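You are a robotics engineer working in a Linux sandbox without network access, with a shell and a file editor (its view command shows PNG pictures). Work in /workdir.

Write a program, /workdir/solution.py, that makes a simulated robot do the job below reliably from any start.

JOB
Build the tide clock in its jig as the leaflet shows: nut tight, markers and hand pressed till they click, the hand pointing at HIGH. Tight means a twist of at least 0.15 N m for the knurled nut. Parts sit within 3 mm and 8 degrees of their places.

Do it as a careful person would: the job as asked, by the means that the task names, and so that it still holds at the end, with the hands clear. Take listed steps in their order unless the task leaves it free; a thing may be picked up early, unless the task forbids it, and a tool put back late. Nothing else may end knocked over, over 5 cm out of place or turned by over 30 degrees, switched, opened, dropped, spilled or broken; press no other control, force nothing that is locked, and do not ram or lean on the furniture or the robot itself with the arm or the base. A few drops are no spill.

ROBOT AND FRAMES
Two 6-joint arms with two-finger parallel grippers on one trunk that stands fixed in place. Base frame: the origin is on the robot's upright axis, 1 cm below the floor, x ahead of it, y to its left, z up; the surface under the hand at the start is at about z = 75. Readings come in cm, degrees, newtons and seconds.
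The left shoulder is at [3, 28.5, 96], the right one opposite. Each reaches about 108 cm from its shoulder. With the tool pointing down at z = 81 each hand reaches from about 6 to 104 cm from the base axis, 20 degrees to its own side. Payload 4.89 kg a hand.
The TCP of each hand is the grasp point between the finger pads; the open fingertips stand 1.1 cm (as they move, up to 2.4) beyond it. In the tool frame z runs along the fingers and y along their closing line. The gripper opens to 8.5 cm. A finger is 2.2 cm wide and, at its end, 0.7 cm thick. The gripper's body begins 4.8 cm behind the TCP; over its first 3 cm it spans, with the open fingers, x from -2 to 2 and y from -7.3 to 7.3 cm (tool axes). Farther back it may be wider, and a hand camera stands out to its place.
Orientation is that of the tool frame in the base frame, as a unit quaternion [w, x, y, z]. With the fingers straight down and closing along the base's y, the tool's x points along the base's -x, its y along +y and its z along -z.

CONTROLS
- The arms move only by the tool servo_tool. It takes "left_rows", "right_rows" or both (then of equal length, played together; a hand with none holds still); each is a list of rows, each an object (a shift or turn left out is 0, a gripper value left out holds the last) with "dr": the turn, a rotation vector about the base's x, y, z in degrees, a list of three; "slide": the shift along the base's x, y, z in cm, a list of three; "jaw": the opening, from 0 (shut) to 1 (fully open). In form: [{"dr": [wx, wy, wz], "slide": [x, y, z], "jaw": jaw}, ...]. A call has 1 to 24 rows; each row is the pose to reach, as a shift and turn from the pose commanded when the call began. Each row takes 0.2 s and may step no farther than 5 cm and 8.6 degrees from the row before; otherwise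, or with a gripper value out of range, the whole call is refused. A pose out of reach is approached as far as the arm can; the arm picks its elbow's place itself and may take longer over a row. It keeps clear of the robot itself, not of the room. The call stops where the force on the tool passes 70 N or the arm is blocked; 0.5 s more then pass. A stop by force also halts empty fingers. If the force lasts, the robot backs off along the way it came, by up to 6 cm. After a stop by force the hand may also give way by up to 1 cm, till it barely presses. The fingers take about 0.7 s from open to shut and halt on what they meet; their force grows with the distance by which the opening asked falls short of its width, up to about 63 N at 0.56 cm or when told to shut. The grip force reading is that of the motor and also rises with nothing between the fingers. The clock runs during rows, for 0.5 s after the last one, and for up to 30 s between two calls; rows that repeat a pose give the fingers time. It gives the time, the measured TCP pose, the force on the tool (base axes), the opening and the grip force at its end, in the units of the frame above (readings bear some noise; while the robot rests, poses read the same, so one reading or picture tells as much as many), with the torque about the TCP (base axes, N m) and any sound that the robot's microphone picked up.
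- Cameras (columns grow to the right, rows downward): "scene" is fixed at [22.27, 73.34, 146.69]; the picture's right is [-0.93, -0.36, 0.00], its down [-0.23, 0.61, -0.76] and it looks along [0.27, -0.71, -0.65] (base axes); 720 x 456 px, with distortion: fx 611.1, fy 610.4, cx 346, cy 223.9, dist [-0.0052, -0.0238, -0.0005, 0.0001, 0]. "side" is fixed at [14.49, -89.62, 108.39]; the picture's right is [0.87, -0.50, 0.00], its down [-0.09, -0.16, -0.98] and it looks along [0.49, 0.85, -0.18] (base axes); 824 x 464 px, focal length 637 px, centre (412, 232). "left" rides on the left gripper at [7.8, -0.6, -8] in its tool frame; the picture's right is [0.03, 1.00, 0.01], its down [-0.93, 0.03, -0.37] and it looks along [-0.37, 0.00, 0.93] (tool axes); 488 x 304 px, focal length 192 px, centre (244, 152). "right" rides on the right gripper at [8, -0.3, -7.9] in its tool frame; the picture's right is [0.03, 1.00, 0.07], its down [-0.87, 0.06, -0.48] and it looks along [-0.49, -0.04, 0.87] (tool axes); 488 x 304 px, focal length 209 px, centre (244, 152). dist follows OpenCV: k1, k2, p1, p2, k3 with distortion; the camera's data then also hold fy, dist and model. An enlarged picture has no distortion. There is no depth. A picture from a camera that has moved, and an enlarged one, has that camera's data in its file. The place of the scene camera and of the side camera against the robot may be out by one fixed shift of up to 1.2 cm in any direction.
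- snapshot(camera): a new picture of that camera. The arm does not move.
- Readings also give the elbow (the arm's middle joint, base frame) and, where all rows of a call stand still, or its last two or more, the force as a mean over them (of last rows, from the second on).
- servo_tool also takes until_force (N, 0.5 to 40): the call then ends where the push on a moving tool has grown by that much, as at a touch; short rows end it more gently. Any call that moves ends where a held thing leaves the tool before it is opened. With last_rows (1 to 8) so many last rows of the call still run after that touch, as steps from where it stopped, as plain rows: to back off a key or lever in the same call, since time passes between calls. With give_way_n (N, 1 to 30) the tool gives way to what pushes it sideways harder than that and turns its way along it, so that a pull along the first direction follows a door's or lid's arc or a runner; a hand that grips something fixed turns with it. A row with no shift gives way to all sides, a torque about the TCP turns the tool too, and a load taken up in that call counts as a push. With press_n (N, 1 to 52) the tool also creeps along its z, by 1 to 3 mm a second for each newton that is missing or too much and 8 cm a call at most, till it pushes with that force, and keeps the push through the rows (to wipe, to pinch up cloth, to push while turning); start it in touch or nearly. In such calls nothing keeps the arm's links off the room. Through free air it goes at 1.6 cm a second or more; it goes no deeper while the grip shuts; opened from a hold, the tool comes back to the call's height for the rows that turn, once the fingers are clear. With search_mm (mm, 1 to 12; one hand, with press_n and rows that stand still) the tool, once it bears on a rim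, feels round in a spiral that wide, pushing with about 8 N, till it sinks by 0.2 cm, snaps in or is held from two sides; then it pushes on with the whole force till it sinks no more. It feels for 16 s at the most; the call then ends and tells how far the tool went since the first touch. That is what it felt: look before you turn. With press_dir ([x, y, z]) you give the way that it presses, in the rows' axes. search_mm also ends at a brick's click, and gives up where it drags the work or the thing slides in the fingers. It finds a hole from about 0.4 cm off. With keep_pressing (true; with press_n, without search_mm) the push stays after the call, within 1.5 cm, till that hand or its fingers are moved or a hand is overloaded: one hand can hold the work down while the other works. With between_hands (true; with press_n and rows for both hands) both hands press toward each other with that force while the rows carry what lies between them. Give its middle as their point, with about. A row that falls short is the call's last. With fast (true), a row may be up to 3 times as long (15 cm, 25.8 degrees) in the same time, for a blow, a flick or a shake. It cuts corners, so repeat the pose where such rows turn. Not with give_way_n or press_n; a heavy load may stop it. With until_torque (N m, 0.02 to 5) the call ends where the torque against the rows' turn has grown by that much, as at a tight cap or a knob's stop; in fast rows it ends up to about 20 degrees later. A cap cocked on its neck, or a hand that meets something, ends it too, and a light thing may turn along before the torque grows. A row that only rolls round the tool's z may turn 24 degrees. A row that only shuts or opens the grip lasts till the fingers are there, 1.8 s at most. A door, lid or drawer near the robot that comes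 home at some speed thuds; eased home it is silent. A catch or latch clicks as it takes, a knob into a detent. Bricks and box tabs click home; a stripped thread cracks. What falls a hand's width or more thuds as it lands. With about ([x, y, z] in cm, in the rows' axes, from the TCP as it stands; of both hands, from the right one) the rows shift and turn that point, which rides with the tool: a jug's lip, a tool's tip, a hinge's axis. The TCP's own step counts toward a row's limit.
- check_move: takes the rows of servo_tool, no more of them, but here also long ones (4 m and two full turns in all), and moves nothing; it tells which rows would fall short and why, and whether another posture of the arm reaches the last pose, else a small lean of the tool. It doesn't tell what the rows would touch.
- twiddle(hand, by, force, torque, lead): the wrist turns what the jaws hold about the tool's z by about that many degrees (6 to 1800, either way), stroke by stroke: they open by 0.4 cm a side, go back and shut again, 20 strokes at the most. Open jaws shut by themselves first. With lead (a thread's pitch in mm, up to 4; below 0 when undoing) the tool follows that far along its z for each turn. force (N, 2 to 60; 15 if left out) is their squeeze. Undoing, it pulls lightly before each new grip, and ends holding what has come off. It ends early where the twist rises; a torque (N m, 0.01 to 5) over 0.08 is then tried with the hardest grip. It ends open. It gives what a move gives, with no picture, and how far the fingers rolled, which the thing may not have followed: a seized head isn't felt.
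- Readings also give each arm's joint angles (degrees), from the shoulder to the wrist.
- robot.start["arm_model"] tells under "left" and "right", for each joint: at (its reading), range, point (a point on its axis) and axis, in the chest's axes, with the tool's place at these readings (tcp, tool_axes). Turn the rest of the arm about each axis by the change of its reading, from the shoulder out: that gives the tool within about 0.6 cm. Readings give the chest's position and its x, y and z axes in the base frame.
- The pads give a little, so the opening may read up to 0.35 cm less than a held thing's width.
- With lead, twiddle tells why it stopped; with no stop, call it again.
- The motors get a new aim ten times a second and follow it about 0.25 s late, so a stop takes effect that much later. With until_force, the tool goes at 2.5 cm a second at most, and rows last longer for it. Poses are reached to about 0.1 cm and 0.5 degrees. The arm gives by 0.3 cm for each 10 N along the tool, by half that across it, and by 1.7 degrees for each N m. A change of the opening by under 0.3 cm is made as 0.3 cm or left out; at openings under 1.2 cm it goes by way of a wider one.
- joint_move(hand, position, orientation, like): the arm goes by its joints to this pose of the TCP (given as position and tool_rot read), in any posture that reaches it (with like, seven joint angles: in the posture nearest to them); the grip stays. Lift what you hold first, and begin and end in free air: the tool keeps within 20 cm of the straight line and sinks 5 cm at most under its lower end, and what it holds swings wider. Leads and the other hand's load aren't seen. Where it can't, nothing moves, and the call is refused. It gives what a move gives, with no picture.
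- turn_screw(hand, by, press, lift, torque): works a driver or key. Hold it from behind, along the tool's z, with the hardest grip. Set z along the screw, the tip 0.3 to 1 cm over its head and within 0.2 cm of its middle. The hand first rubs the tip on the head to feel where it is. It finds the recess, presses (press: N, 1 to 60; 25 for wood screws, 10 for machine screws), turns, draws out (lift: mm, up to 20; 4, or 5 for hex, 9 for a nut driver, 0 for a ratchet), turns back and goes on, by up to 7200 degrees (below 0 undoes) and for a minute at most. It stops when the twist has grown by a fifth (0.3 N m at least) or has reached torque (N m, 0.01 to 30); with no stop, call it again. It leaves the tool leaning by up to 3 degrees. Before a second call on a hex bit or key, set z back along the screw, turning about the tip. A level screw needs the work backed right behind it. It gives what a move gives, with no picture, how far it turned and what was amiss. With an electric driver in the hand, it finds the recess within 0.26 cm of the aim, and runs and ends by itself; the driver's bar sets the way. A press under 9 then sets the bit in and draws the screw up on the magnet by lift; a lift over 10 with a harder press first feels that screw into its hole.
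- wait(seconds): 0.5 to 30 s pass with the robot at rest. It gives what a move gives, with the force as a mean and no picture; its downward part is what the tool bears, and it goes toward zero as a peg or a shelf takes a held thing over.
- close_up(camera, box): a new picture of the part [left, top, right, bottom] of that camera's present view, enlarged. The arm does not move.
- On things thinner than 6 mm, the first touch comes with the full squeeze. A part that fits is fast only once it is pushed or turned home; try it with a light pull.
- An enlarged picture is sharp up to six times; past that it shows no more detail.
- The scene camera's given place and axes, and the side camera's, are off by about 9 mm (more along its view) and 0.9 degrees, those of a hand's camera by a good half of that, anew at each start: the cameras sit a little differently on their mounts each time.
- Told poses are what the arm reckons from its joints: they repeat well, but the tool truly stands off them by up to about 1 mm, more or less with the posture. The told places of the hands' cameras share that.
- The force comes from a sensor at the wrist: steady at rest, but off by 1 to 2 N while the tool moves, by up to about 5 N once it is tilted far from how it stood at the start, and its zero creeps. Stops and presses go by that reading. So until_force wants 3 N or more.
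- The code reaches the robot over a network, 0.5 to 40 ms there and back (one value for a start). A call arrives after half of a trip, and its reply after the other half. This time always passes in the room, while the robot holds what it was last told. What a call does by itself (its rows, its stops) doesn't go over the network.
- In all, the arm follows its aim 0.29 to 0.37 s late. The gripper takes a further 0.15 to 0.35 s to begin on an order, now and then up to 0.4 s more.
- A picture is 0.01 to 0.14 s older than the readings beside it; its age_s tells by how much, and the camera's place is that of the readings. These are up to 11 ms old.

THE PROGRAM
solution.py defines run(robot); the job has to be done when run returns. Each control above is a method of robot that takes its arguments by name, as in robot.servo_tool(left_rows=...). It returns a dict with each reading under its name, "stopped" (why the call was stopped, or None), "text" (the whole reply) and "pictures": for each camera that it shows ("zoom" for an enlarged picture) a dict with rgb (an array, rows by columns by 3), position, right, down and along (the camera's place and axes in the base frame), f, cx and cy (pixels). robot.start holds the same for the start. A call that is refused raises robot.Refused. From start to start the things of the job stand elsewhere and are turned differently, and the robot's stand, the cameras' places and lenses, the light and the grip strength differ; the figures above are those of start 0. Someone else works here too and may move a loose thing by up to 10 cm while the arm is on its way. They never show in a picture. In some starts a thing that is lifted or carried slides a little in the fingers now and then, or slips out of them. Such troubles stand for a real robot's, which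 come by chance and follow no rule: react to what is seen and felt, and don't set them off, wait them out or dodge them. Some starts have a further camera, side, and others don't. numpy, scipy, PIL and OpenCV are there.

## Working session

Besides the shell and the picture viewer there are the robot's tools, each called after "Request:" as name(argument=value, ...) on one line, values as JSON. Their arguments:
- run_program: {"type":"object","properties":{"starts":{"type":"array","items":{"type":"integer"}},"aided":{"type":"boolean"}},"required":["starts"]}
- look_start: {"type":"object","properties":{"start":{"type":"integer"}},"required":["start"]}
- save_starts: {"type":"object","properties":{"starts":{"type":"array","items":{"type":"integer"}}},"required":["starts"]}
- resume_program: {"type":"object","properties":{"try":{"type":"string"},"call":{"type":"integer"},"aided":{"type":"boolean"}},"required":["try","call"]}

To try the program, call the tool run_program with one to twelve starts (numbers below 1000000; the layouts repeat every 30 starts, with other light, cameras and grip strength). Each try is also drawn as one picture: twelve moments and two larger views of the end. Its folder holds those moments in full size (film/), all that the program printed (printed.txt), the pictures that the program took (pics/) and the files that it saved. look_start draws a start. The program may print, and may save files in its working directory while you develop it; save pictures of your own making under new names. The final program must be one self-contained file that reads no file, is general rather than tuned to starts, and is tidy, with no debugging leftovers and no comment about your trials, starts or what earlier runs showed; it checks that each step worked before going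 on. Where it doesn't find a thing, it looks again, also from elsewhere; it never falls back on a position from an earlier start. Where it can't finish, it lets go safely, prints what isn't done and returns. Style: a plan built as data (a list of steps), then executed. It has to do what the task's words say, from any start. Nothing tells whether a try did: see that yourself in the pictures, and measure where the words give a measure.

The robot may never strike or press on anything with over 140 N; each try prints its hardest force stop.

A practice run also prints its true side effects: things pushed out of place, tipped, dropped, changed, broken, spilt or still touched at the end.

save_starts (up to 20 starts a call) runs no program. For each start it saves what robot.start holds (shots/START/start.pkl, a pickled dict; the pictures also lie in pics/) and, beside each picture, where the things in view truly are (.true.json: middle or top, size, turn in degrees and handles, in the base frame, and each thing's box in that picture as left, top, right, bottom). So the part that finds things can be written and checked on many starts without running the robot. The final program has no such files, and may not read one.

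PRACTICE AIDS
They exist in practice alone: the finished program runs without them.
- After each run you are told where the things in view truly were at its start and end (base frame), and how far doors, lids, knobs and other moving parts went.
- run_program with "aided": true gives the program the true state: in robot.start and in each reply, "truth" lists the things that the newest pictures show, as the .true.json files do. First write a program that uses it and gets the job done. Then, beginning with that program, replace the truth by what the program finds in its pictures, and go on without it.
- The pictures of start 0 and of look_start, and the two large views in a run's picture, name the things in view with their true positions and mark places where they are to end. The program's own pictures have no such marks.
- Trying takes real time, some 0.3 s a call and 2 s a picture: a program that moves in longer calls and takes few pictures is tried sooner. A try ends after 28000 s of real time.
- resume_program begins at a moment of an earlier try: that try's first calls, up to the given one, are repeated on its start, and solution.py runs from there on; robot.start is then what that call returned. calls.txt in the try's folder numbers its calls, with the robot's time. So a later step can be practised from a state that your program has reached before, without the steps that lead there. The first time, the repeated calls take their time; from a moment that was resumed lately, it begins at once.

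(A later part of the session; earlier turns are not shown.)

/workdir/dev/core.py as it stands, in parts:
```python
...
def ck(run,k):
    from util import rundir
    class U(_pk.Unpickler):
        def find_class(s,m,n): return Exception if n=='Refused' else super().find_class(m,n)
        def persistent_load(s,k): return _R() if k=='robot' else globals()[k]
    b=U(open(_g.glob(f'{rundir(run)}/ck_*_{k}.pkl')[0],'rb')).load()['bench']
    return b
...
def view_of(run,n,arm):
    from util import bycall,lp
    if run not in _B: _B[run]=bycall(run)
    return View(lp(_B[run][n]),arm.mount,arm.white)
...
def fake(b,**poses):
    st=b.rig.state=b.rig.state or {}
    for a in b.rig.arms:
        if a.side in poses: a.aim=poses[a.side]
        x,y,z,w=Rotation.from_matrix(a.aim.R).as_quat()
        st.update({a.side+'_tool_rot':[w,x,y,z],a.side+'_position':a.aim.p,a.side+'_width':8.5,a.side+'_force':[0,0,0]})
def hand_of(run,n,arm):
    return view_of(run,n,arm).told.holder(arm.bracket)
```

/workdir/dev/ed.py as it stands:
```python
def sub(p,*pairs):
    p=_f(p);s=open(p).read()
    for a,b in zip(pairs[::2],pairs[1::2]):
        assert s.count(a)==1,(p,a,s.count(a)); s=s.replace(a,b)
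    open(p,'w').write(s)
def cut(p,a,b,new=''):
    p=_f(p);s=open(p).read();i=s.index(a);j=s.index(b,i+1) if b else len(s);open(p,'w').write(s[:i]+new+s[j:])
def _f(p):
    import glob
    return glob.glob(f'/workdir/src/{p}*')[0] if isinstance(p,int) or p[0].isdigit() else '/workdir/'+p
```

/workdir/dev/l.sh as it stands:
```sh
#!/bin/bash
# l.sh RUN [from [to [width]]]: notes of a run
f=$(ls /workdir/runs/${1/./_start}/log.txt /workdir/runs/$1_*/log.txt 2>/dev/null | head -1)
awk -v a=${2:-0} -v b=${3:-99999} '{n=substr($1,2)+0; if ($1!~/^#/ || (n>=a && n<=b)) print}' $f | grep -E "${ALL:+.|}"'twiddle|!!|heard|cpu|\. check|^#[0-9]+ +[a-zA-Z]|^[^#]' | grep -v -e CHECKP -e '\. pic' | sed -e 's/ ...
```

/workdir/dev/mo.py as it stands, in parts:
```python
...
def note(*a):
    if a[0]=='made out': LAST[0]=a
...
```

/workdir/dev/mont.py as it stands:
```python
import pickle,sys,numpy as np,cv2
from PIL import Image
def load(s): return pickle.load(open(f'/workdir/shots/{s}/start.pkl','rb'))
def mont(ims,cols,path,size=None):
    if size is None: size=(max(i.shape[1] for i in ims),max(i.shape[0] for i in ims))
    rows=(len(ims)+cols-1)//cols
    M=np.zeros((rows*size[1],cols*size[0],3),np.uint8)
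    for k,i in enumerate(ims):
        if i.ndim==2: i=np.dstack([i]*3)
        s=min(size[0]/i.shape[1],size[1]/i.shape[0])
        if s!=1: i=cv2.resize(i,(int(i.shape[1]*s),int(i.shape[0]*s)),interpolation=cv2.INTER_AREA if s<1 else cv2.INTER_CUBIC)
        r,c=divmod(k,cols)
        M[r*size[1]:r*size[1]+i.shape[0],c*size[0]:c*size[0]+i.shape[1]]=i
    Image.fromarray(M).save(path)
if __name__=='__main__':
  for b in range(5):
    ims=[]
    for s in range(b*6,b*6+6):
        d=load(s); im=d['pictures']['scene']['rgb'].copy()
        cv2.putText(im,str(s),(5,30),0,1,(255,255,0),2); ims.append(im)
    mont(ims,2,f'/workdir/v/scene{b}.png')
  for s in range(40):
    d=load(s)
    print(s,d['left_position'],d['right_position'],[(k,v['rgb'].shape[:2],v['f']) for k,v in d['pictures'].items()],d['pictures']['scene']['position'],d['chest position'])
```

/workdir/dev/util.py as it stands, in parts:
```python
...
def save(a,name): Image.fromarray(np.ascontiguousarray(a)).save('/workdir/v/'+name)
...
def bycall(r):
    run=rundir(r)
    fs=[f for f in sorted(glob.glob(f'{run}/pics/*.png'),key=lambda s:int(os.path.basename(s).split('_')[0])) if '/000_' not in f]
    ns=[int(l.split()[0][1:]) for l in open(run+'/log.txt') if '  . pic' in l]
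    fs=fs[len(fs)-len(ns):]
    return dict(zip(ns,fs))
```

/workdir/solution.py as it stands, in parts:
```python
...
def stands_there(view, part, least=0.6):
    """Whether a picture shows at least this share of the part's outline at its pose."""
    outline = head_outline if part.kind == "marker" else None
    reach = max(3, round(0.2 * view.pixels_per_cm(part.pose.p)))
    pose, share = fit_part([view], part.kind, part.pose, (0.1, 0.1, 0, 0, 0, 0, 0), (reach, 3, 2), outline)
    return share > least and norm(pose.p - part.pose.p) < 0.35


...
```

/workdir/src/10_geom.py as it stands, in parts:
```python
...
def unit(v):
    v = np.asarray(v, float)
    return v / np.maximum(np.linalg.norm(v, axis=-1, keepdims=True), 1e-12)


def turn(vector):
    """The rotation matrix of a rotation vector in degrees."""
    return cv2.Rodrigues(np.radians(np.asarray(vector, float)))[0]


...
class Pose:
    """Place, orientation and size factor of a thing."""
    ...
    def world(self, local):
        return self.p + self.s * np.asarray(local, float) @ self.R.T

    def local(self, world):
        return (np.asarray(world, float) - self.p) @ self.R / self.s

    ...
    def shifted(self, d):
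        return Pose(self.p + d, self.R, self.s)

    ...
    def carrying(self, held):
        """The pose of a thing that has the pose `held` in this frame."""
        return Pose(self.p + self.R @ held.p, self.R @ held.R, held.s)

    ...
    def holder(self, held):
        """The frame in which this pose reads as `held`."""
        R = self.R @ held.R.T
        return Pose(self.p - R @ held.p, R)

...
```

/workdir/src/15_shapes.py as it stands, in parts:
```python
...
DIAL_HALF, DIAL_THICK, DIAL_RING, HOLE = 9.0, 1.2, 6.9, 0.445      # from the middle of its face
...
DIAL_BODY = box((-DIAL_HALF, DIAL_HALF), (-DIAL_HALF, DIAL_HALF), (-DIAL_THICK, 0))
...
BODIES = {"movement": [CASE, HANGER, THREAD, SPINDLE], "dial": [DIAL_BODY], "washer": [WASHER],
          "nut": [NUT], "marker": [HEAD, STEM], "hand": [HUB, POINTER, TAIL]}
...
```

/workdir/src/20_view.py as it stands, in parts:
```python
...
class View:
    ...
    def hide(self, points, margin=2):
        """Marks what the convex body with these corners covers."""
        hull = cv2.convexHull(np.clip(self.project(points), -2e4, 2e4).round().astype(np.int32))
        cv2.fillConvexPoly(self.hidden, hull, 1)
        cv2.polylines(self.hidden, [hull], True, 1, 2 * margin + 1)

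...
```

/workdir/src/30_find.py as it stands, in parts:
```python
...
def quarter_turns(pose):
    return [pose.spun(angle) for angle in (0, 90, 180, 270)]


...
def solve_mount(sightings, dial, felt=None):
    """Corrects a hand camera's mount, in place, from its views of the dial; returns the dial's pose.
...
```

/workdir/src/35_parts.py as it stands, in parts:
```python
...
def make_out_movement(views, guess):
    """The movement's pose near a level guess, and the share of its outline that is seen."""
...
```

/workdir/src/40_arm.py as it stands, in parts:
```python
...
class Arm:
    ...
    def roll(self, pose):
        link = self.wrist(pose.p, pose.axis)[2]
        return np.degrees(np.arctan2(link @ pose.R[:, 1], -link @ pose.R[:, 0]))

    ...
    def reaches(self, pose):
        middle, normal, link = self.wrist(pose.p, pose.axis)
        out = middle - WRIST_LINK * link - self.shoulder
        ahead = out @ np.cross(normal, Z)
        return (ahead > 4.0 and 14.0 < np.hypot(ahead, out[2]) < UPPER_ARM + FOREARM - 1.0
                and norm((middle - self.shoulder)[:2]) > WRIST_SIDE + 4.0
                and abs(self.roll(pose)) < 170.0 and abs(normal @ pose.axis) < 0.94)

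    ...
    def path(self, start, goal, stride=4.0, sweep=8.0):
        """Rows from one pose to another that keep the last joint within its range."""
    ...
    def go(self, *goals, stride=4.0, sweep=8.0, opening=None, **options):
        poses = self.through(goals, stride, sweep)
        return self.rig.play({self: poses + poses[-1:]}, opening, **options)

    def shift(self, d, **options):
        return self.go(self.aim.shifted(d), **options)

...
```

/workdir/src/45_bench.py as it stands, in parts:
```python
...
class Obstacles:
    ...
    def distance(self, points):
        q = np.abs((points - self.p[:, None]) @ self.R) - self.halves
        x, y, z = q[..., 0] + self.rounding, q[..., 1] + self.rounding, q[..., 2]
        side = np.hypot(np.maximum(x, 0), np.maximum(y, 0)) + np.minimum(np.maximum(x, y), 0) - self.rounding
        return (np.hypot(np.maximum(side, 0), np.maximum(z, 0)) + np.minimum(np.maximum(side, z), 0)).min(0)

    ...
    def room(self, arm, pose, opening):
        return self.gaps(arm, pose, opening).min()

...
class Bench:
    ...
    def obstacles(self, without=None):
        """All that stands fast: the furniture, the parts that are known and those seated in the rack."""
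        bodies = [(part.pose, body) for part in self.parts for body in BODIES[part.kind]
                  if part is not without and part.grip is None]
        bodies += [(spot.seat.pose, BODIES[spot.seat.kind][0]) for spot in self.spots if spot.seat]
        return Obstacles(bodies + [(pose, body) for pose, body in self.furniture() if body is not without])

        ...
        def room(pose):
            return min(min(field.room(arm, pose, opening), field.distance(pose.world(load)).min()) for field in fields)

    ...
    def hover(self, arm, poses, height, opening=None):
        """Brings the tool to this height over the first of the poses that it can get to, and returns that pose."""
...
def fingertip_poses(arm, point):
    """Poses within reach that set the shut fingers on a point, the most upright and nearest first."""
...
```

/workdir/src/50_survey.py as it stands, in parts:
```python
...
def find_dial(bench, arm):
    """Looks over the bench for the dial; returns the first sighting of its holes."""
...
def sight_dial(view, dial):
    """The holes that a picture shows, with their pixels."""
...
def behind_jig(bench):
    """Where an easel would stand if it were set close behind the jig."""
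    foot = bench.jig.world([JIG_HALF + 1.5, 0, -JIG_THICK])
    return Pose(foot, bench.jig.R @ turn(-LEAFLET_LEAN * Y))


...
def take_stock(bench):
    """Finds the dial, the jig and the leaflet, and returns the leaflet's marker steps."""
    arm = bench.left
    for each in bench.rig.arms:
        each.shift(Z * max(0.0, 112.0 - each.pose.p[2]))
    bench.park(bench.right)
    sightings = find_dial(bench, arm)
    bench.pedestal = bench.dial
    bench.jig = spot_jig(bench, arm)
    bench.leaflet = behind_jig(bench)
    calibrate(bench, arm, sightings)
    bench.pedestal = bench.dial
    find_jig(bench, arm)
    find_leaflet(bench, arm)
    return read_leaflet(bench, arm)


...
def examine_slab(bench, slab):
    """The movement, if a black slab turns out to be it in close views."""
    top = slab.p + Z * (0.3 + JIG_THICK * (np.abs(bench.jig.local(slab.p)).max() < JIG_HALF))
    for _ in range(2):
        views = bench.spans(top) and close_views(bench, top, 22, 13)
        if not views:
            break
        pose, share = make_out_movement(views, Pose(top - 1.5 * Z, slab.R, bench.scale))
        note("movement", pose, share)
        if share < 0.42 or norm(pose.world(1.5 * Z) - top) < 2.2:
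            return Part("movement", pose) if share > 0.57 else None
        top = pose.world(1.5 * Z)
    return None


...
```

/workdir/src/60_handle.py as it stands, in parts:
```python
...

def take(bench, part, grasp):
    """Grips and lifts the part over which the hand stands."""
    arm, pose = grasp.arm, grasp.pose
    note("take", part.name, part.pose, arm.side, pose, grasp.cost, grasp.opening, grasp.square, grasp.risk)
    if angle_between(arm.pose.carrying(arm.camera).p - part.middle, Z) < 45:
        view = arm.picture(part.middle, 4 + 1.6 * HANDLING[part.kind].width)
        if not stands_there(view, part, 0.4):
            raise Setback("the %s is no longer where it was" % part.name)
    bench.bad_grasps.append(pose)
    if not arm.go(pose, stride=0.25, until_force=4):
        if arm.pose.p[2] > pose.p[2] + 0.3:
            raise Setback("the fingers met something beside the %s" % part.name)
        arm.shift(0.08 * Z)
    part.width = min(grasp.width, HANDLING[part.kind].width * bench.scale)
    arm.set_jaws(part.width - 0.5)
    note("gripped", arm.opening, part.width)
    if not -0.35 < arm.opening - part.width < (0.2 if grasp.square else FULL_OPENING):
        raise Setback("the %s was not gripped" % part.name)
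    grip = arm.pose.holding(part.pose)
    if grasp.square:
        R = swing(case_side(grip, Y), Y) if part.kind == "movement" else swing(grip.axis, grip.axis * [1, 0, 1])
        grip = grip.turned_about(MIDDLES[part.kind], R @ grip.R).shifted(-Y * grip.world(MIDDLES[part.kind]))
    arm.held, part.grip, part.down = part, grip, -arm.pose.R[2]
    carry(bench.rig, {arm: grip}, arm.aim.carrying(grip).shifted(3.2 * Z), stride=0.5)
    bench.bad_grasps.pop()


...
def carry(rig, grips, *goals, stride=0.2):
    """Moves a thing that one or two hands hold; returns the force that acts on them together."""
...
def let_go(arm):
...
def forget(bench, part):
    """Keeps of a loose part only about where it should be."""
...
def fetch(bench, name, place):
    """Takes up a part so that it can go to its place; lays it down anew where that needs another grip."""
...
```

```bash
cd /workdir/dev && cat > q3.py <<'E'
exec(open('/workdir/dev/core.py').read())
from util import *
run='052.148';b=ck(run,0);arm=b.left;B=bycall(run);print(list(B)[:14])
arm.mount[:]=0
first=Pose([51.33,28.27,79.7],turn(Z*179.9),0.975)
S=sight_dial(view_of(run,10,arm),first);d=first
for n in (16,19,22,25):
    S+=sight_dial(view_of(run,n,arm),d);d,_=solve_mount(S,d);print(n,d,d.s)
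b.dial=d;b.table=75.;b.jig=Pose([46.54,10.97,75.47],turn(-1.1*Z));b.leaflet=behind_jig(b)
fake(b,left=hand_of(run,25,arm))
point = b.dial.p + 3.4 * unit((arm.shoulder - b.dial.p) * [1, 1, 0])
for ped in (first,None):
    b.pedestal=ped;O=b.obstacles()
    print(ped,[round(O.room(arm,p.shifted(0.6*Z),0.),2) for p in itertools.islice(fingertip_poses(arm,point),5)])
E
python q3.py; sed -n '/^def solve_mount/,/^$/p' ../src/30_find*; cat ../src/80_run*; tail -25 ../src/70_job*
```

```text
[1, 2, 9, 10, 13, 16, 19, 22, 25, 32, 33, 36, 39, 42]
16 <[51.17 28.36 78.81] yaw179.7 tilt0.0> 1.0071406009481982
19 <[51.37 28.46 78.73] yaw179.6 tilt0.0> 1.0088294499163584
22 <[51.27 28.66 78.39] yaw-180.0 tilt0.2> 1.0069402581564975
25 <[51.27 28.66 78.4 ] yaw-180.0 tilt0.2> 1.0076947039548425
<[51.33 28.27 79.7 ] yaw179.9 tilt0.0> [np.float64(0.47), np.float64(0.47), np.float64(0.47), np.float64(0.47), np.float64(0.47)]
None [np.float64(0.61), np.float64(0.61), np.float64(0.61), np.float64(0.61), np.float64(0.61)]
def solve_mount(sightings, dial, felt=None):
    """Corrects a hand camera's mount, in place, from its views of the dial; returns the dial's pose.

def stand_down(bench):
    """Lets go of everything and takes both hands away from the work."""
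    for action, arm in itertools.product((free_hand, Bench.park), bench.rig.arms):
        try:
            action(bench, arm)
        except bench.rig.mishaps as setback:
            print("While standing down: %s" % setback)


def run(robot):
    bench = Bench(robot)
    plan = [Step("find the dial, the jig and the leaflet", take_stock), Step("build the clock", None)]
    try:
        plan = assembly(persist(bench, plan[0]))
        while plan:
            persist(bench, plan[0])
            plan.pop(0)
        print("The tide clock is built.")
    except Setback as setback:
        print("Stopped: %s. Not done: %s." % (setback, "; ".join(step.title for step in plan)))
    finally:
        stand_down(bench)
    return [Step("set the movement into the jig", fit_movement),
            Step("lay the dial over the movement", fit_dial),
            Step("look over the small parts", look_over_parts),
            Step("put the washer on", fit_washer),
            Step("screw the nut tight", fit_nut),
            *(Step("press the %s marker in at %d o'clock" % (colour, hour or 12), fit_marker, (hour, colour))
              for hour, colour in markers),
            Step("press the hand on, pointing at HIGH", fit_hand),
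            Step("check that the clock lies in the jig", settle_clock),
            Step("check the finished clock", inspect, (markers,))]


def persist(bench, step):
    """Carries out one step, trying again after setbacks."""
    for attempt in range(ATTEMPTS):
        try:
            if attempt:
                recover(bench)
            return step.action(bench, *step.arguments)
        except bench.rig.mishaps as setback:
            print("%s: %s" % (step.title, setback))
            note("SETBACK", step.title, repr(setback), where(setback))
    raise Setback("could not " + step.title)
```

```bash
cd /workdir && ls runs/051_start153/pics | grep png | sed -n 18,36p | tr '\n' ' '; sed -n 75,110p runs/051_start153/calls.txt | tr '\n' ';'; python - <<'E'
import glob,os
from PIL import Image,ImageDraw
fs=sorted(glob.glob('/workdir/runs/051_start153/pics/*_zoom.png'),key=lambda s:int(os.path.basename(s).split('_')[0]))[13:29]
M=Image.new('RGB',(1600,250*4))
for i,f in enumerate(fs):
    im=Image.open(f).convert('RGB').resize((400,250));ImageDraw.Draw(im).text((3,3),os.path.basename(f),fill='yellow');M.paste(im,(400*(i%4),250*(i//4)))
M.save('/workdir/v/m.png')
E
```

```text
051_zoom.png 055_zoom.png 058_zoom.png 062_zoom.png 065_zoom.png 070_zoom.png 076_zoom.png 079_zoom.png 083_zoom.png 087_zoom.png 103_zoom.png 107_zoom.png 110_zoom.png 115_zoom.png 122_zoom.png 135_zoom.png 139_zoom.png 142_zoom.png 146_zoom.png 75 88.5 s servo_tool;76 90.0 s servo_tool;77 92.3 s servo_tool;78 94.9 s servo_tool;79 95.0 s check_move;80 97.0 s servo_tool;81 100.3 s servo_tool;82 101.4 s servo_tool;83 102.6 s servo_tool;84 104.9 s servo_tool;85 105.0 s check_move;86 107.1 s servo_tool;87 107.1 s close_up;88 107.7 s check_move;89 111.2 s servo_tool;90 111.2 s close_up;91 111.3 s check_move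;92 115.4 s servo_tool;93 115.4 s close_up;94 115.8 s check_move;95 115.8 s check_move;96 119.1 s servo_tool;97 119.2 s close_up;98 124.3 s servo_tool;99 125.5 s servo_tool;100 127.8 s servo_tool;101 127.9 s check_move;102 131.2 s servo_tool;103 131.2 s close_up;104 133.3 s servo_tool;105 134.8 s servo_tool;106 136.5 s servo_tool;107 137.8 s servo_tool;108 138.9 s servo_tool;109 139.9 s servo_tool;110 141.2 s servo_tool;
```

View /workdir/v/m.png

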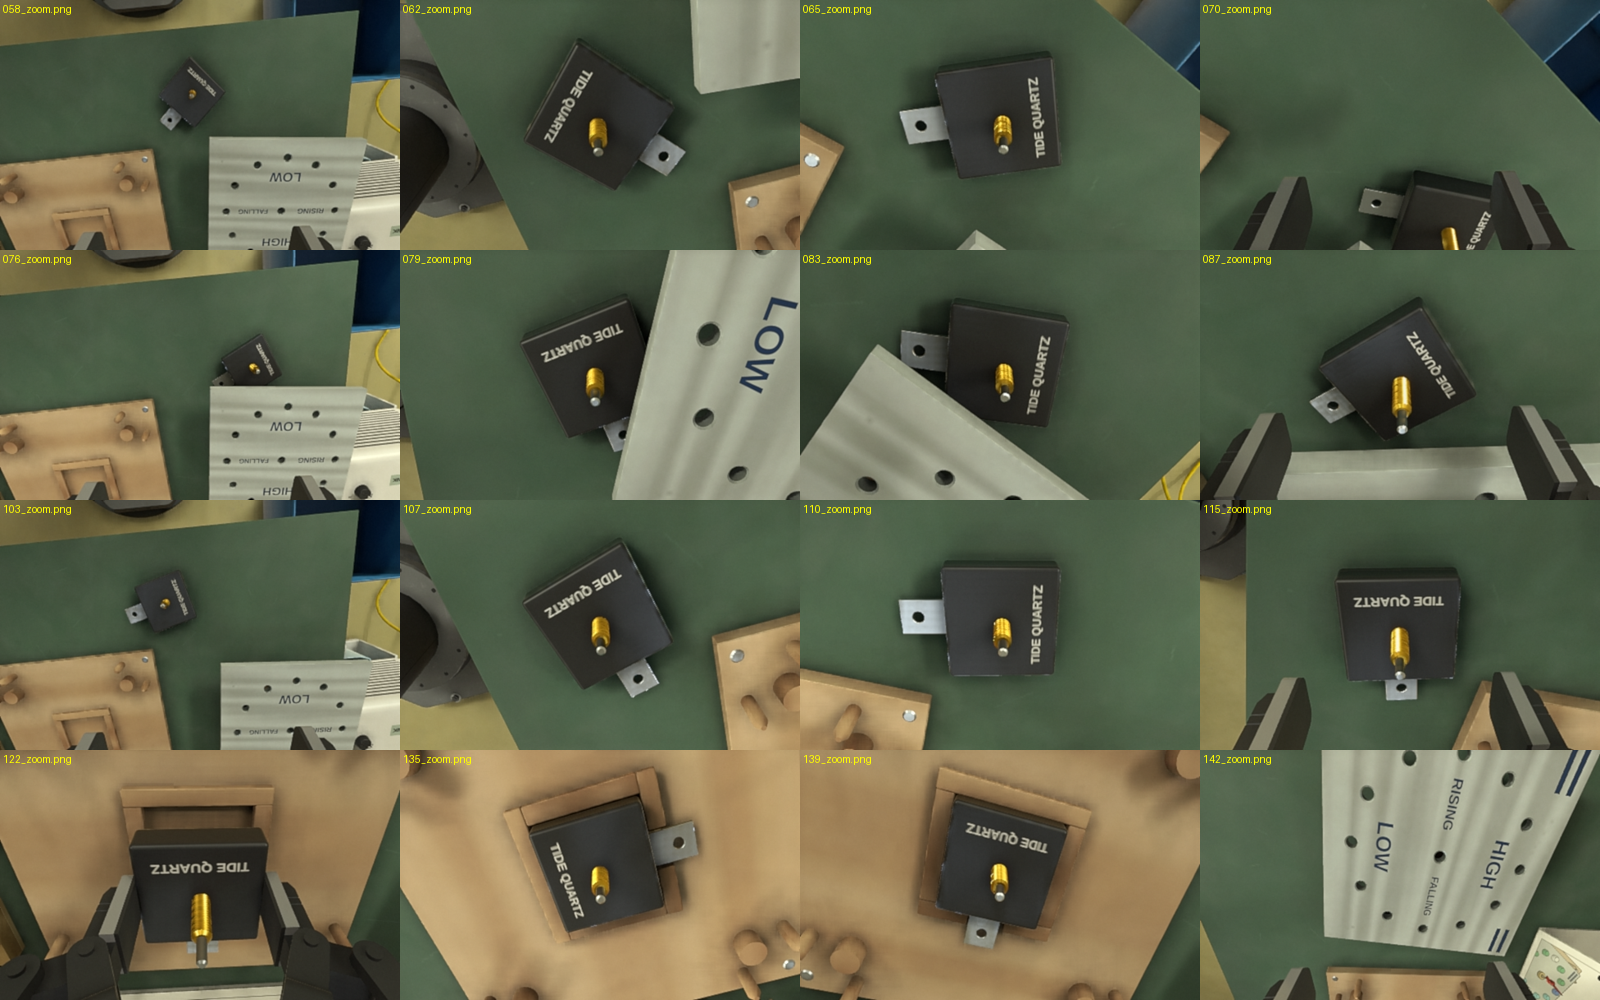

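```bash
cd /workdir/dev && cat ../src/10_geom* | sed -n 1,140p; cat stressm.py; cat build.sh; grep -n pedestal ../src/*
```

```text
# ---------------------------------------------------------------- geometry

X, Y, Z = np.eye(3)
DOWN = np.diag([-1.0, 1.0, -1.0])


def unit(v):
    v = np.asarray(v, float)
    return v / np.maximum(np.linalg.norm(v, axis=-1, keepdims=True), 1e-12)


def turn(vector):
    """The rotation matrix of a rotation vector in degrees."""
    return cv2.Rodrigues(np.radians(np.asarray(vector, float)))[0]


def turn_between(a, b):
    """The rotation vector, in degrees, that takes orientation a to b."""
    return Rotation.from_matrix(b @ a.T).as_rotvec(degrees=True)


def swing(a, b):
    """The least rotation that takes direction a to direction b."""
    axis = np.cross(a, b)
    if norm(axis) < 1e-9:
        axis = np.cross(a, [0.6, 0.8, 0.01])
    return turn(unit(axis) * angle_between(a, b))


def angle_between(a, b):
    return np.degrees(np.arctan2(norm(np.cross(a, b)), np.dot(a, b)))


def heading(v):
    return np.degrees(np.arctan2(v[1], v[0]))


def wrap(angle):
    return (angle + 180.0) % 360.0 - 180.0


def tool(yaw=0.0, pitch=0.0):
    """Fingers down; a positive pitch raises the camera's side of the hand."""
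    return turn(Z * yaw) @ turn(Y * pitch) @ DOWN


def ring(radius, z=0.0, n=36, centre=(0.0, 0.0)):
    a = np.arange(n) * 2 * np.pi / n
    return np.c_[centre[0] + radius * np.cos(a), centre[1] + radius * np.sin(a), np.full(n, z)]


def lathe(*profile):
    return np.vstack([ring(r, z, 48) for r, z in profile])


def box(xs, ys, zs):
    return np.array(list(itertools.product(xs, ys, zs)), float)


class Pose:
    """Place, orientation and size factor of a thing."""

    def __init__(self, p, R=None, s=1.0):
        self.p = np.array(p, float)
        self.R = np.eye(3) if R is None else np.array(R, float)
        self.s = float(s)

    def world(self, local):
        return self.p + self.s * np.asarray(local, float) @ self.R.T

    def local(self, world):
        return (np.asarray(world, float) - self.p) @ self.R / self.s

    def nudged(self, d):
        """Shifted by d[:3], turned by d[3:6] and grown by the share d[6]."""
        return Pose(self.p + d[:3], turn(d[3:6]) @ self.R, self.s * (1 + d[6]))

    def shifted(self, d):
        return Pose(self.p + d, self.R, self.s)

    def spun(self, angle):
        return Pose(self.p, self.R @ turn(Z * angle), self.s)

    def turned_about(self, local, R):
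        """The pose with this orientation in which one of the thing's points stays put."""
        return Pose(self.world(local) - self.s * R @ local, R, self.s)

    def towards(self, other, share):
        return Pose(self.p + share * (other.p - self.p), turn(share * turn_between(self.R, other.R)) @ self.R, self.s)

    def carrying(self, held):
        """The pose of a thing that has the pose `held` in this frame."""
        return Pose(self.p + self.R @ held.p, self.R @ held.R, held.s)

    def holding(self, thing):
        """The pose of a thing in this frame."""
        return Pose(self.R.T @ (thing.p - self.p), self.R.T @ thing.R, thing.s)

    def holder(self, held):
        """The frame in which this pose reads as `held`."""
        R = self.R @ held.R.T
        return Pose(self.p - R @ held.p, R)

    @property
    def axis(self):
        return self.R[:, 2]

    @property
    def yaw(self):
        return heading(self.R[:, 0])

    @property
    def tilt(self):
        return angle_between(self.axis, Z)



# ---- dev stress: emulate a drop of the movement
import sys as _sys
_STOP=1
_DONE=set()
_hover=Bench.hover
def _hover2(self,arm,poses,height,opening=None):
    p=arm.held
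    if p and p.name=='movement' and p.name not in _DONE and _sys._getframe(1).f_code.co_name=='bring':
        _DONE.add(p.name)
        goal=poses[0].shifted(height*Z)
        corners=next(self.route(arm,goal,arm.opening))
        way=arm.through(corners)
        f=np.random.default_rng(int(self.rig.robot.start['left_position'][0]*100)).uniform(0.25,0.95)
        way=way[:max(1,int(f*len(way)))]
        self.rig.play({arm:way+way[-1:]})
        w=arm.opening
        arm.set_jaws(w+0.7);arm.set_jaws(w-0.5)
        note('DROPPED',p.name,f,arm.pose,self.jig.holding(arm.pose.carrying(p.grip)))
        checkpoint(self,'d',steps=[],k=0)
        raise Setback('dropped')
    return _hover(self,arm,poses,height,opening)
Bench.hover=_hover2
#!/bin/bash
# build.sh [dev files...]: all of src, then the dev files
cd /workdir; cat src/*.py > solution.py
for f in "$@"; do cat dev/$f.py >> solution.py; done
python -m py_compile solution.py && wc -l solution.py
../src/45_bench.py:51:        self.dial = self.pedestal = self.jig = self.rack = self.leaflet = self.scrap_tray = None
../src/45_bench.py:71:        things = [(Pose(Z * self.table), TOP), (self.pedestal, PEDESTAL), (self.dial, DIAL_BODY),
../src/50_survey.py:145:    bench.pedestal = bench.dial
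../src/50_survey.py:149:    bench.pedestal = bench.dial
../src/65_dial.py:95:        if poses and np.abs((goal.p - bench.pedestal.p) @ bench.jig.R).max() < SAFE_OVERHANG:
```

```bash
cd /workdir/dev && PYTHONPATH=. python - <<'E'
from ed import sub
sub(50,'''    sightings = find_dial(bench, arm)
    bench.pedestal = bench.dial
''','''    sightings = find_dial(bench, arm)
''',
'''        if not views:
            break
        pose, share = make_out_movement(''','''        if not views:
            break
        if np.abs(bench.dial.local(top)).max() > DIAL_HALF - 1:
            for view in views:
                view.hide(bench.dial.world(DIAL_BODY))
        pose, share = make_out_movement(''')
sub(60,'''def take(bench, part, grasp):''','''def out_from_under(dial, part):
    """The level shift that draws a part out from under the dial's overhang."""
    middle = dial.local(part.middle) * [1, 1, 0]
    away = dial.world(middle) - dial.world(np.clip(middle, -DIAL_HALF, DIAL_HALF))
    inward = ((part.middle - part.pose.world(np.vstack(BODIES[part.kind]))) @ unit(away)).max()
    return unit(away) * max(0.0, inward + 1.0 - norm(away))


def take(bench, part, grasp):''',
'''    carry(bench.rig, {arm: grip}, arm.aim.carrying(grip).shifted(3.2 * Z), stride=0.5)
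''','''    aside = out_from_under(bench.dial, part) * (part.kind == "movement")
    way_up = map(arm.aim.carrying(grip).shifted, (1.4 * Z, 1.8 * Z + aside, 3.2 * Z + aside))
    carry(bench.rig, {arm: grip}, *way_up, stride=0.5)
''')
E
cat > stressu.py <<'E'

# ---- dev stress: put the movement under the dial's edge first
_STOP=1
_fm=fit_movement;_U=[]
def fit_movement(bench):
    if not _U:
        part=fetch(bench,'movement',None);arm=bench.arm;_U.append(1)
        rng=np.random.default_rng(int(bench.rig.robot.start['left_position'][0]*100))
        O=bench.obstacles();load=part.grip.world(np.vstack(BODIES['movement']))
        side=min((q.R[:,0] for q in quarter_turns(bench.dial)),key=lambda v:v[0]);best=None
        for gap in np.arange(1.6,4.5,0.1):
            for _ in range(12):
                mid=bench.dial.p+side*(DIAL_HALF*bench.scale+gap)+np.cross(Z,side)*rng.uniform(-8,8);mid[2]=bench.table
                pose=Pose(mid,turn(Z*rng.uniform(0,360)),bench.scale).holder(part.grip)
                up=pose.shifted(0.8*Z)
                if arm.reaches(pose) and abs(arm.roll(pose))<150 and min(O.room(arm,up.shifted(k*Z),arm.opening+1.2) for k in (0,2,4))>0.35 and O.distance(up.world(load)).min()>0.1 and O.room(arm,up.shifted(5*side),arm.opening)>0.5:
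                    best=pose;break
            if best: break
        note('UNDER',gap,best.carrying(part.grip))
        bench.hover(arm,[best.shifted(5*side)],1.5)
        arm.go(best.shifted(1.0*Z),stride=0.5,until_force=4)
        arm.shift(-1.6*Z,stride=0.25,until_force=4)
        let_go(arm);forget(bench,part)
    return _fm(bench)
E
cd .. && dev/build.sh trace full stressu
```

```text
2633 solution.py
```

Request:
run_program(starts=[148,153,108,146,151])

```text
start 148: the program ran to its end; ended at 136 s after 106 calls; force stops 0; side effects: none; picture: runs/053_start148/film.png
truly, at the start (base frame, cm): clock movement middle [36.0, 35.9, 75.6], turned -100.0 degrees; tide dial middle [51.2, 28.7, 77.9], turned 90.0 degrees; dial washer middle [38.2, -3.8, 74.6], turned 171.0 degrees; sea glass marker middle [49.0, -11.2, 74.9], turned -163.0 degrees; sea glass marker middle [44.3, -11.6, 74.9], turned 138.0 degrees; sea glass marker middle [58.5, -25.7, 74.0], turned -3.0 degrees; sea glass marker middle [42.3, -27.5, 74.0], turned 49.0 degrees; sea glass marker middle [63.0, -13.1, 74.0], turned -35.0 degrees; sea glass marker middle [48.2, -2.4, 74.9], turned -87.0 degrees; sea glass marker middle [44.0, -7.2, 74.9], turned 21.0 degrees; sea glass marker middle [48.6, -6.8, 74.9], turned 129.0 degrees; sea glass marker middle [58.1, -0.5, 74.0], turned 38.0 degrees; sea glass marker middle [58.3, -9.5, 74.0], turned 68.0 degrees; sea glass marker middle [58.0, 4.6, 74.2], turned -3.0 degrees; sea glass marker middle [70.6, -18.5, 73.9], turned 17.0 degrees; knurled nut middle [32.1, 2.4, 73.6], turned 92.0 degrees
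truly, at the end (base frame, cm): clock movement middle [47.6, 11.5, 76.8], turned -91.0 degrees; tide dial middle [51.3, 28.6, 77.9], turned 90.0 degrees; dial washer middle [38.2, -3.8, 74.6], turned 171.0 degrees; sea glass marker middle [49.0, -11.2, 74.9], turned -163.0 degrees; sea glass marker middle [44.3, -11.6, 74.9], turned 138.0 degrees; sea glass marker middle [58.5, -25.7, 74.0], turned -3.0 degrees; sea glass marker middle [42.3, -27.5, 74.0], turned 49.0 degrees; sea glass marker middle [63.0, -13.1, 74.0], turned -35.0 degrees; sea glass marker middle [48.2, -2.4, 74.9], turned -87.0 degrees; sea glass marker middle [44.0, -7.2, 74.9], turned 21.0 degrees; sea glass marker middle [48.6, -6.8, 74.9], turned 129.0 degrees; sea glass marker middle [58.1, -0.5, 74.0], turned 38.0 degrees; sea glass marker middle [58.3, -9.5, 74.0], turned 68.0 degrees; sea glass marker middle [58.0, 4.6, 74.2], turned -3.0 degrees; sea glass marker middle [70.6, -18.5, 73.9], turned 17.0 degrees; knurled nut middle [32.1, 2.4, 73.6], turned 92.0 degrees

start 153: the program ran to its end; ended at 170 s after 122 calls; force stops 0; side effects: none; picture: runs/053_start153/film.png
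truly, at the start (base frame, cm): clock movement middle [44.6, 18.4, 75.7], turned -132.0 degrees; tide dial middle [57.8, 30.4, 78.0], turned -91.0 degrees; dial washer middle [56.3, -13.9, 74.7], turned -165.0 degrees; sea glass marker middle [72.0, -16.7, 75.0], turned -28.0 degrees; sea glass marker middle [62.4, -17.5, 75.0], turned -153.0 degrees; sea glass marker middle [77.8, -27.5, 74.0], turned -11.0 degrees; sea glass marker middle [51.4, -22.6, 74.0], turned -91.0 degrees; sea glass marker middle [67.2, -17.1, 75.0], turned 144.0 degrees; sea glass marker middle [76.7, -9.8, 74.0], turned -144.0 degrees; sea glass marker middle [67.6, -21.7, 75.0], turned 63.0 degrees; sea glass marker middle [81.4, -23.2, 74.0], turned -74.0 degrees; sea glass marker middle [66.8, -12.5, 75.0], turned 110.0 degrees; sea glass marker middle [62.8, -22.1, 75.0], turned 100.0 degrees; sea glass marker middle [62.0, -13.0, 75.0], turned 37.0 degrees; sea glass marker middle [71.0, -32.9, 74.0], turned 9.0 degrees; knurled nut middle [44.2, -15.1, 73.6], turned 157.0 degrees
truly, at the end (base frame, cm): clock movement middle [64.3, 3.5, 77.0], turned -85.0 degrees; tide dial middle [57.9, 30.4, 78.0], turned -91.0 degrees; dial washer middle [56.3, -13.9, 74.7], turned -165.0 degrees; sea glass marker middle [72.0, -16.7, 75.0], turned -28.0 degrees; sea glass marker middle [62.4, -17.5, 75.0], turned -153.0 degrees; sea glass marker middle [77.8, -27.5, 74.0], turned -11.0 degrees; sea glass marker middle [51.4, -22.6, 74.0], turned -91.0 degrees; sea glass marker middle [67.2, -17.1, 75.0], turned 144.0 degrees; sea glass marker middle [76.7, -9.8, 74.0], turned -144.0 degrees; sea glass marker middle [67.6, -21.7, 75.0], turned 63.0 degrees; sea glass marker middle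 [81.4, -23.2, 74.0], turned -74.0 degrees; sea glass marker middle [66.8, -12.5, 75.0], turned 110.0 degrees; sea glass marker middle [62.8, -22.1, 75.0], turned 100.0 degrees; sea glass marker middle [62.0, -13.0, 75.0], turned 37.0 degrees; sea glass marker middle [71.0, -32.9, 74.0], turned 9.0 degrees; knurled nut middle [44.2, -15.1, 73.6], turned 157.0 degrees
set the movement into the jig: the movement is no longer where it was

start 108: the program ran to its end; ended at 135 s after 105 calls; force stops 0; side effects: none; picture: runs/053_start108/film.png
truly, at the start (base frame, cm): clock movement middle [44.5, 27.7, 76.1], turned 176.0 degrees; tide dial middle [61.8, 37.4, 78.5], turned 172.0 degrees; dial washer middle [57.3, -1.9, 75.2], turned -22.0 degrees; sea glass marker middle [66.7, -6.9, 75.4], turned 150.0 degrees; sea glass marker middle [61.7, -10.7, 75.4], turned 32.0 degrees; sea glass marker middle [66.5, -22.2, 74.5], turned 31.0 degrees; sea glass marker middle [57.2, -23.9, 74.5], turned 132.0 degrees; sea glass marker middle [79.4, -11.5, 74.5], turned 2.0 degrees; sea glass marker middle [62.2, -6.4, 75.4], turned -179.0 degrees; sea glass marker middle [67.2, -2.6, 75.4], turned 29.0 degrees; sea glass marker middle [66.2, -11.2, 75.4], turned 23.0 degrees; sea glass marker middle [68.5, 2.3, 74.5], turned 43.0 degrees; sea glass marker middle [71.2, -7.4, 75.4], turned -11.0 degrees; sea glass marker middle [45.9, 13.2, 74.5], turned 104.0 degrees; sea glass marker middle [73.3, -23.1, 74.5], turned 32.0 degrees; knurled nut middle [49.4, 3.9, 74.1], turned 87.0 degrees
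truly, at the end (base frame, cm): clock movement middle [62.9, 13.8, 77.3], turned -87.0 degrees; tide dial middle [61.8, 37.4, 78.5], turned 172.0 degrees; dial washer middle [57.3, -1.9, 75.2], turned -22.0 degrees; sea glass marker middle [66.7, -6.9, 75.4], turned 150.0 degrees; sea glass marker middle [61.7, -10.7, 75.4], turned 32.0 degrees; sea glass marker middle [66.5, -22.2, 74.5], turned 31.0 degrees; sea glass marker middle [57.2, -23.9, 74.5], turned 132.0 degrees; sea glass marker middle [79.4, -11.5, 74.5], turned 2.0 degrees; sea glass marker middle [62.2, -6.4, 75.4], turned -179.0 degrees; sea glass marker middle [67.2, -2.6, 75.4], turned 29.0 degrees; sea glass marker middle [66.2, -11.2, 75.4], turned 23.0 degrees; sea glass marker middle [68.5, 2.3, 74.5], turned 43.0 degrees; sea glass marker middle [71.2, -7.4, 75.4], turned -11.0 degrees; sea glass marker middle [45.9, 13.2, 74.5], turned 104.0 degrees; sea glass marker middle [73.3, -23.1, 74.5], turned 32.0 degrees; knurled nut middle [49.4, 3.9, 74.1], turned 87.0 degrees

start 146: the program ran to its end; ended at 148 s after 108 calls; force stops 0; side effects: none; picture: runs/053_start146/film.png
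truly, at the start (base frame, cm): clock movement middle [54.2, 31.8, 76.2], turned 36.0 degrees; tide dial middle [70.4, 23.9, 78.6], turned -153.0 degrees; dial washer middle [59.6, -12.8, 75.3], turned 7.0 degrees; sea glass marker middle [64.3, -21.6, 75.6], turned 93.0 degrees; sea glass marker middle [52.5, -3.1, 74.6], turned -37.0 degrees; sea glass marker middle [69.7, -35.0, 74.6], turned -10.0 degrees; sea glass marker middle [66.0, -31.4, 74.6], turned -63.0 degrees; sea glass marker middle [69.3, -17.6, 75.6], turned -84.0 degrees; sea glass marker middle [79.6, -11.3, 74.6], turned 46.0 degrees; sea glass marker middle [68.5, -26.4, 75.6], turned 25.0 degrees; sea glass marker middle [76.4, -24.2, 75.0], turned -95.0 degrees; sea glass marker middle [66.9, -8.4, 74.6], turned 168.0 degrees; sea glass marker middle [82.2, -22.7, 74.6], turned -105.0 degrees; sea glass marker middle [64.7, -17.2, 75.6], turned -114.0 degrees; sea glass marker middle [68.9, -22.0, 75.6], turned 98.0 degrees; knurled nut middle [53.4, -14.4, 74.2], turned 0.0 degrees
truly, at the end (base frame, cm): clock movement middle [68.9, 3.8, 77.4], turned -95.0 degrees; tide dial middle [70.4, 23.9, 78.6], turned -153.0 degrees; dial washer middle [59.6, -12.8, 75.3], turned 7.0 degrees; sea glass marker middle [64.3, -21.6, 75.6], turned 93.0 degrees; sea glass marker middle [52.5, -3.1, 74.6], turned -37.0 degrees; sea glass marker middle [69.7, -35.0, 74.6], turned -10.0 degrees; sea glass marker middle [66.0, -31.4, 74.6], turned -63.0 degrees; sea glass marker middle [69.3, -17.6, 75.6], turned -84.0 degrees; sea glass marker middle [79.6, -11.3, 74.6], turned 46.0 degrees; sea glass marker middle [68.5, -26.4, 75.6], turned 25.0 degrees; sea glass marker middle [76.4, -24.2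, 75.0], turned -95.0 degrees; sea glass marker middle [66.9, -8.4, 74.6], turned 168.0 degrees; sea glass marker middle [82.2, -22.7, 74.6], turned -105.0 degrees; sea glass marker middle [64.7, -17.2, 75.6], turned -114.0 degrees; sea glass marker middle [68.9, -22.0, 75.6], turned 98.0 degrees; knurled nut middle [53.4, -14.4, 74.2], turned 0.0 degrees

start 151: the program ran to its end; ended at 140 s after 107 calls; force stops 0; side effects: none; picture: runs/053_start151/film.png
truly, at the start (base frame, cm): clock movement middle [43.2, 17.7, 77.5], turned 84.0 degrees; tide dial middle [64.6, 22.9, 79.9], turned 15.0 degrees; dial washer middle [47.6, -17.5, 76.5], turned -27.0 degrees; sea glass marker middle [58.2, -18.5, 76.8], turned 119.0 degrees; sea glass marker middle [53.3, -17.8, 76.8], turned -180.0 degrees; sea glass marker middle [73.5, -36.8, 75.8], turned 80.0 degrees; sea glass marker middle [56.9, -40.6, 75.8], turned -168.0 degrees; sea glass marker middle [71.0, -25.7, 75.8], turned -71.0 degrees; sea glass marker middle [56.9, -27.8, 76.8], turned 133.0 degrees; sea glass marker middle [62.5, -23.8, 76.8], turned 156.0 degrees; sea glass marker middle [57.6, -23.1, 76.8], turned 77.0 degrees; sea glass marker middle [73.3, -9.3, 75.8], turned -31.0 degrees; sea glass marker middle [52.7, -22.5, 76.8], turned -9.0 degrees; sea glass marker middle [52.0, -27.1, 76.8], turned -129.0 degrees; sea glass marker middle [83.2, -30.7, 75.8], turned 70.0 degrees; knurled nut middle [47.3, -21.2, 75.8], turned -8.0 degrees
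truly, at the end (base frame, cm): clock movement middle [61.8, -2.7, 78.8], turned -93.0 degrees; tide dial middle [64.6, 22.9, 79.9], turned 15.0 degrees; dial washer middle [47.6, -17.5, 76.5], turned -27.0 degrees; sea glass marker middle [58.2, -18.5, 76.8], turned 119.0 degrees; sea glass marker middle [53.3, -17.8, 76.8], turned -180.0 degrees; sea glass marker middle [73.5, -36.8, 75.8], turned 80.0 degrees; sea glass marker middle [56.9, -40.6, 75.8], turned -168.0 degrees; sea glass marker middle [71.0, -25.7, 75.8], turned -71.0 degrees; sea glass marker middle [56.9, -27.8, 76.8], turned 133.0 degrees; sea glass marker middle [62.5, -23.8, 76.8], turned 156.0 degrees; sea glass marker middle [57.6, -23.1, 76.8], turned 77.0 degrees; sea glass marker middle [73.3, -9.3, 75.8], turned -31.0 degrees; sea glass marker middle [52.7, -22.5, 76.8], turned -9.0 degrees; sea glass marker middle [52.0, -27.1, 76.8], turned -129.0 degrees; sea glass marker middle [83.2, -30.7, 75.8], turned 70.0 degrees; knurled nut middle [47.3, -21.2, 75.8], turned -8.0 degrees
```

```bash
cd /workdir && cp dev/solution_049.py solution.py; for s in 148 153 108 146 151; do echo "== $s"; dev/l.sh 053.$s 48 999 200 | grep -v -e "level, lean" -e gripped -e regauge; done
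```

```text
== 148
#56 movement <[34.97 36.04 73.03] yaw-9.6 tilt0.0> 0.935
#59 take movement <[34.97 36.04 73.03] yaw-9.6 tilt0.0> left <[34.97 36.04 75.78] yaw170.4 tilt180.0> 18.531 6.718 True 0.000
#60 stands movement [ 0.03 -0.01 0. ] 0.787
#63 UNDER 2.400 <[39.83 36.48 73.04] yaw-43.9 tilt0.0>
#79 movement <[39.86 36.53 73.02] yaw-43.8 tilt0.0> 0.796
#82 take movement <[39.86 36.53 73.02] yaw-43.8 tilt0.0> left <[39.86 36.53 75.77] yaw136.2 tilt180.0> 23.852 6.707 True 0.000
#83 stands movement [0.04 0.02 0. ] 0.945
#88 bring movement <[46.57 11.44 76.94] yaw179.1 tilt179.9>
#95 felt [0. 0. 0.] [-0.03 0.04 0. ] 0.039 -0.250 [0.7 0.7 8.2]
#104 movement sits <[-0.08 0.03 0.02] yaw-0.2 tilt0.9> 0.788
== 153
#56 movement <[43.68 19.23 73.07] yaw-42.7 tilt0.0> 0.784
#59 take movement <[43.68 19.23 73.07] yaw-42.7 tilt0.0> left <[43.68 19.23 75.87] yaw-132.7 tilt180.0> 19.988 6.955 True 0.000
#60 stands movement [0.08 0.13 0. ] 0.034
#60 SETBACK set the movement into the jig Setback('the movement is no longer where it was') fit_movement fetch take
#71 movement <[42.89 12.33 73.18] yaw-31.6 tilt0.0> 0.881
#74 take movement <[42.89 12.33 73.18] yaw-31.6 tilt0.0> left <[42.89 12.33 75.96] yaw148.4 tilt180.0> 17.699 6.854 True 0.000
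#75 stands movement [-0.02 0.05 0. ] 0.738
#78 UNDER 1.900 <[46.67 38.32 73.2 ] yaw163.7 tilt0.0>
#95 movement <[46.8 38.3 73.1] yaw164.0 tilt0.0> 0.777
#98 take movement <[46.8 38.3 73.1] yaw164.0 tilt0.0> left <[46.8 38.3 75.9] yaw-16.0 tilt180.0> 22.047 6.936 True 0.000
#99 stands movement [ 0.02 -0.03 0. ] 0.416
#105 bring movement <[63.08 3.39 77.23] yaw-174.9 tilt179.7>
#111 felt [0. 0. 0.] [0. 0. 0.] -0.012 -0.250 [-0.4 -1.2 5.8]
#120 movement sits <[ 0. -0.01 -0.11] yaw-0.1 tilt0.9> 0.860
== 108
#56 movement <[44.57 28.94 73.6 ] yaw-94.2 tilt0.0> 0.853
#59 take movement <[44.57 28.94 73.6 ] yaw-94.2 tilt0.0> left <[44.57 28.94 76.33] yaw175.8 tilt180.0> 19.696 6.615 True 0.000
#60 stands movement [0.02 0.03 0. ] 0.883
#63 UNDER 1.600 <[52.45 46.84 73.65] yaw58.8 tilt0.0>
#79 movement <[52.53 46.84 73.67] yaw59.2 tilt0.0> 0.804
#82 take movement <[52.53 46.84 73.67] yaw59.2 tilt0.0> left <[52.53 46.84 76.39] yaw149.2 tilt180.0> 20.763 6.594 True 0.000
#83 stands movement [-0.03 0.02 0. ] 0.827
#88 bring movement <[61.68 13.82 77.55] yaw93.1 tilt180.0>
#94 felt [0. 0. 0.] [0. 0. 0.] 0.008 -0.250 [1.3 0. 3.8]
#103 movement sits <[-0. -0. -0.08] yaw-0.1 tilt0.6> 0.853
== 146
#56 movement <[55.04 30.82 73.65] yaw126.4 tilt0.0> 0.911
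#59 take movement <[55.04 30.82 73.65] yaw126.4 tilt0.0> left <[55.04 30.82 76.41] yaw-53.6 tilt180.0> 20.206 6.740 True 0.000
#60 stands movement [-0.09 -0.02 0. ] 0.876
#63 UNDER 1.600 <[59.51 21.97 73.8 ] yaw-153.6 tilt0.0>
#80 movement <[59.46 21.98 73.73] yaw-153.9 tilt0.0> 0.904
#84 take movement <[59.46 21.98 73.73] yaw-153.9 tilt0.0> left <[59.2 21.85 76.62] axis26 tilt165.0> 37.658 6.738 True 0.000
#85 stands movement [ 0.03 -0.02 0. ] 0.628
#91 bring movement <[67.92 3.91 77.87] axis175 tilt165.0>
#97 felt [0. 0. 0.] [0. 0. 0.] -0.023 -0.250 [-0.6 0.2 3.9]
#106 movement sits <[ 0.09 -0.07 -0.12] yaw0.0 tilt0.6> 0.876
== 151
#56 movement <[44.45 17.54 74.89] yaw173.6 tilt0.0> 0.862
#59 take movement <[44.45 17.54 74.89] yaw173.6 tilt0.0> left <[44.45 17.54 77.73] yaw173.6 tilt180.0> 18.934 7.115 True 0.000
#60 stands movement [0. 0.03 0. ] 0.839
#63 UNDER 1.700 <[55.16 14.09 74.89] yaw-162.5 tilt0.0>
#79 movement <[55.2 14.13 74.88] yaw-162.7 tilt0.0> 0.873
#83 take movement <[55.2 14.13 74.88] yaw-162.7 tilt0.0> left <[54.92 14.04 77.86] axis17 tilt165.0> 38.552 7.131 True 0.000
#84 stands movement [-0. -0.05 0. ] 0.530
#90 bring movement <[60.78 -2.6 79.11] axis177 tilt165.0>
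#96 felt [0. 0. 0.] [0. 0. 0.] 0.024 -0.250 [-1.6 0.5 6.8]
#105 movement sits <[-0.05 -0.02 -0.04] yaw0.1 tilt1.1> 0.845
```

```bash
cd /workdir/dev && PYTHONPATH=. python - <<'E'
from ed import sub
sub(50,'''        if np.abs(bench.dial.local(top)).max() > DIAL_HALF - 1:
            for view in views:
                view.hide(bench.dial.world(DIAL_BODY))
''','''        views = [bench.past_dial(view, top) for view in views]
''')
sub(45,'''    def touch(self, arm, point, part=None):''','''    def past_dial(self, view, point):
        """A view of a point, with the dial blanked out unless the point lies on it."""
        if np.abs(self.dial.local(point)).max() > DIAL_HALF - 1:
            view.hide(self.dial.world(DIAL_BODY))
        return view

    def touch(self, arm, point, part=None):''')
sub(60,'''        if not stands_there(view, part, 0.4):''','''        if not stands_there(bench.past_dial(view, part.middle), part, 0.4):''')
E
python final.py && cp ../solution.py solution_054.py && cd .. && rm -rf src_bak054 && cp -r src src_bak054 && cat src/00_head*
```

```text
undefined set()
unused method hues
 unused method darkness
set() 2514 lines
"""Builds the tide clock in its jig, as the leaflet on the bench shows."""

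import collections
import functools
import itertools

import cv2
import numpy as np
from numpy.linalg import norm
from scipy import ndimage
from scipy.optimize import least_squares
from scipy.spatial.transform import Rotation


class Setback(Exception):
    """A step did not work out; it may be tried again."""


class NoWay(Setback):
    """An arm cannot get where it is wanted; it has not moved."""
```

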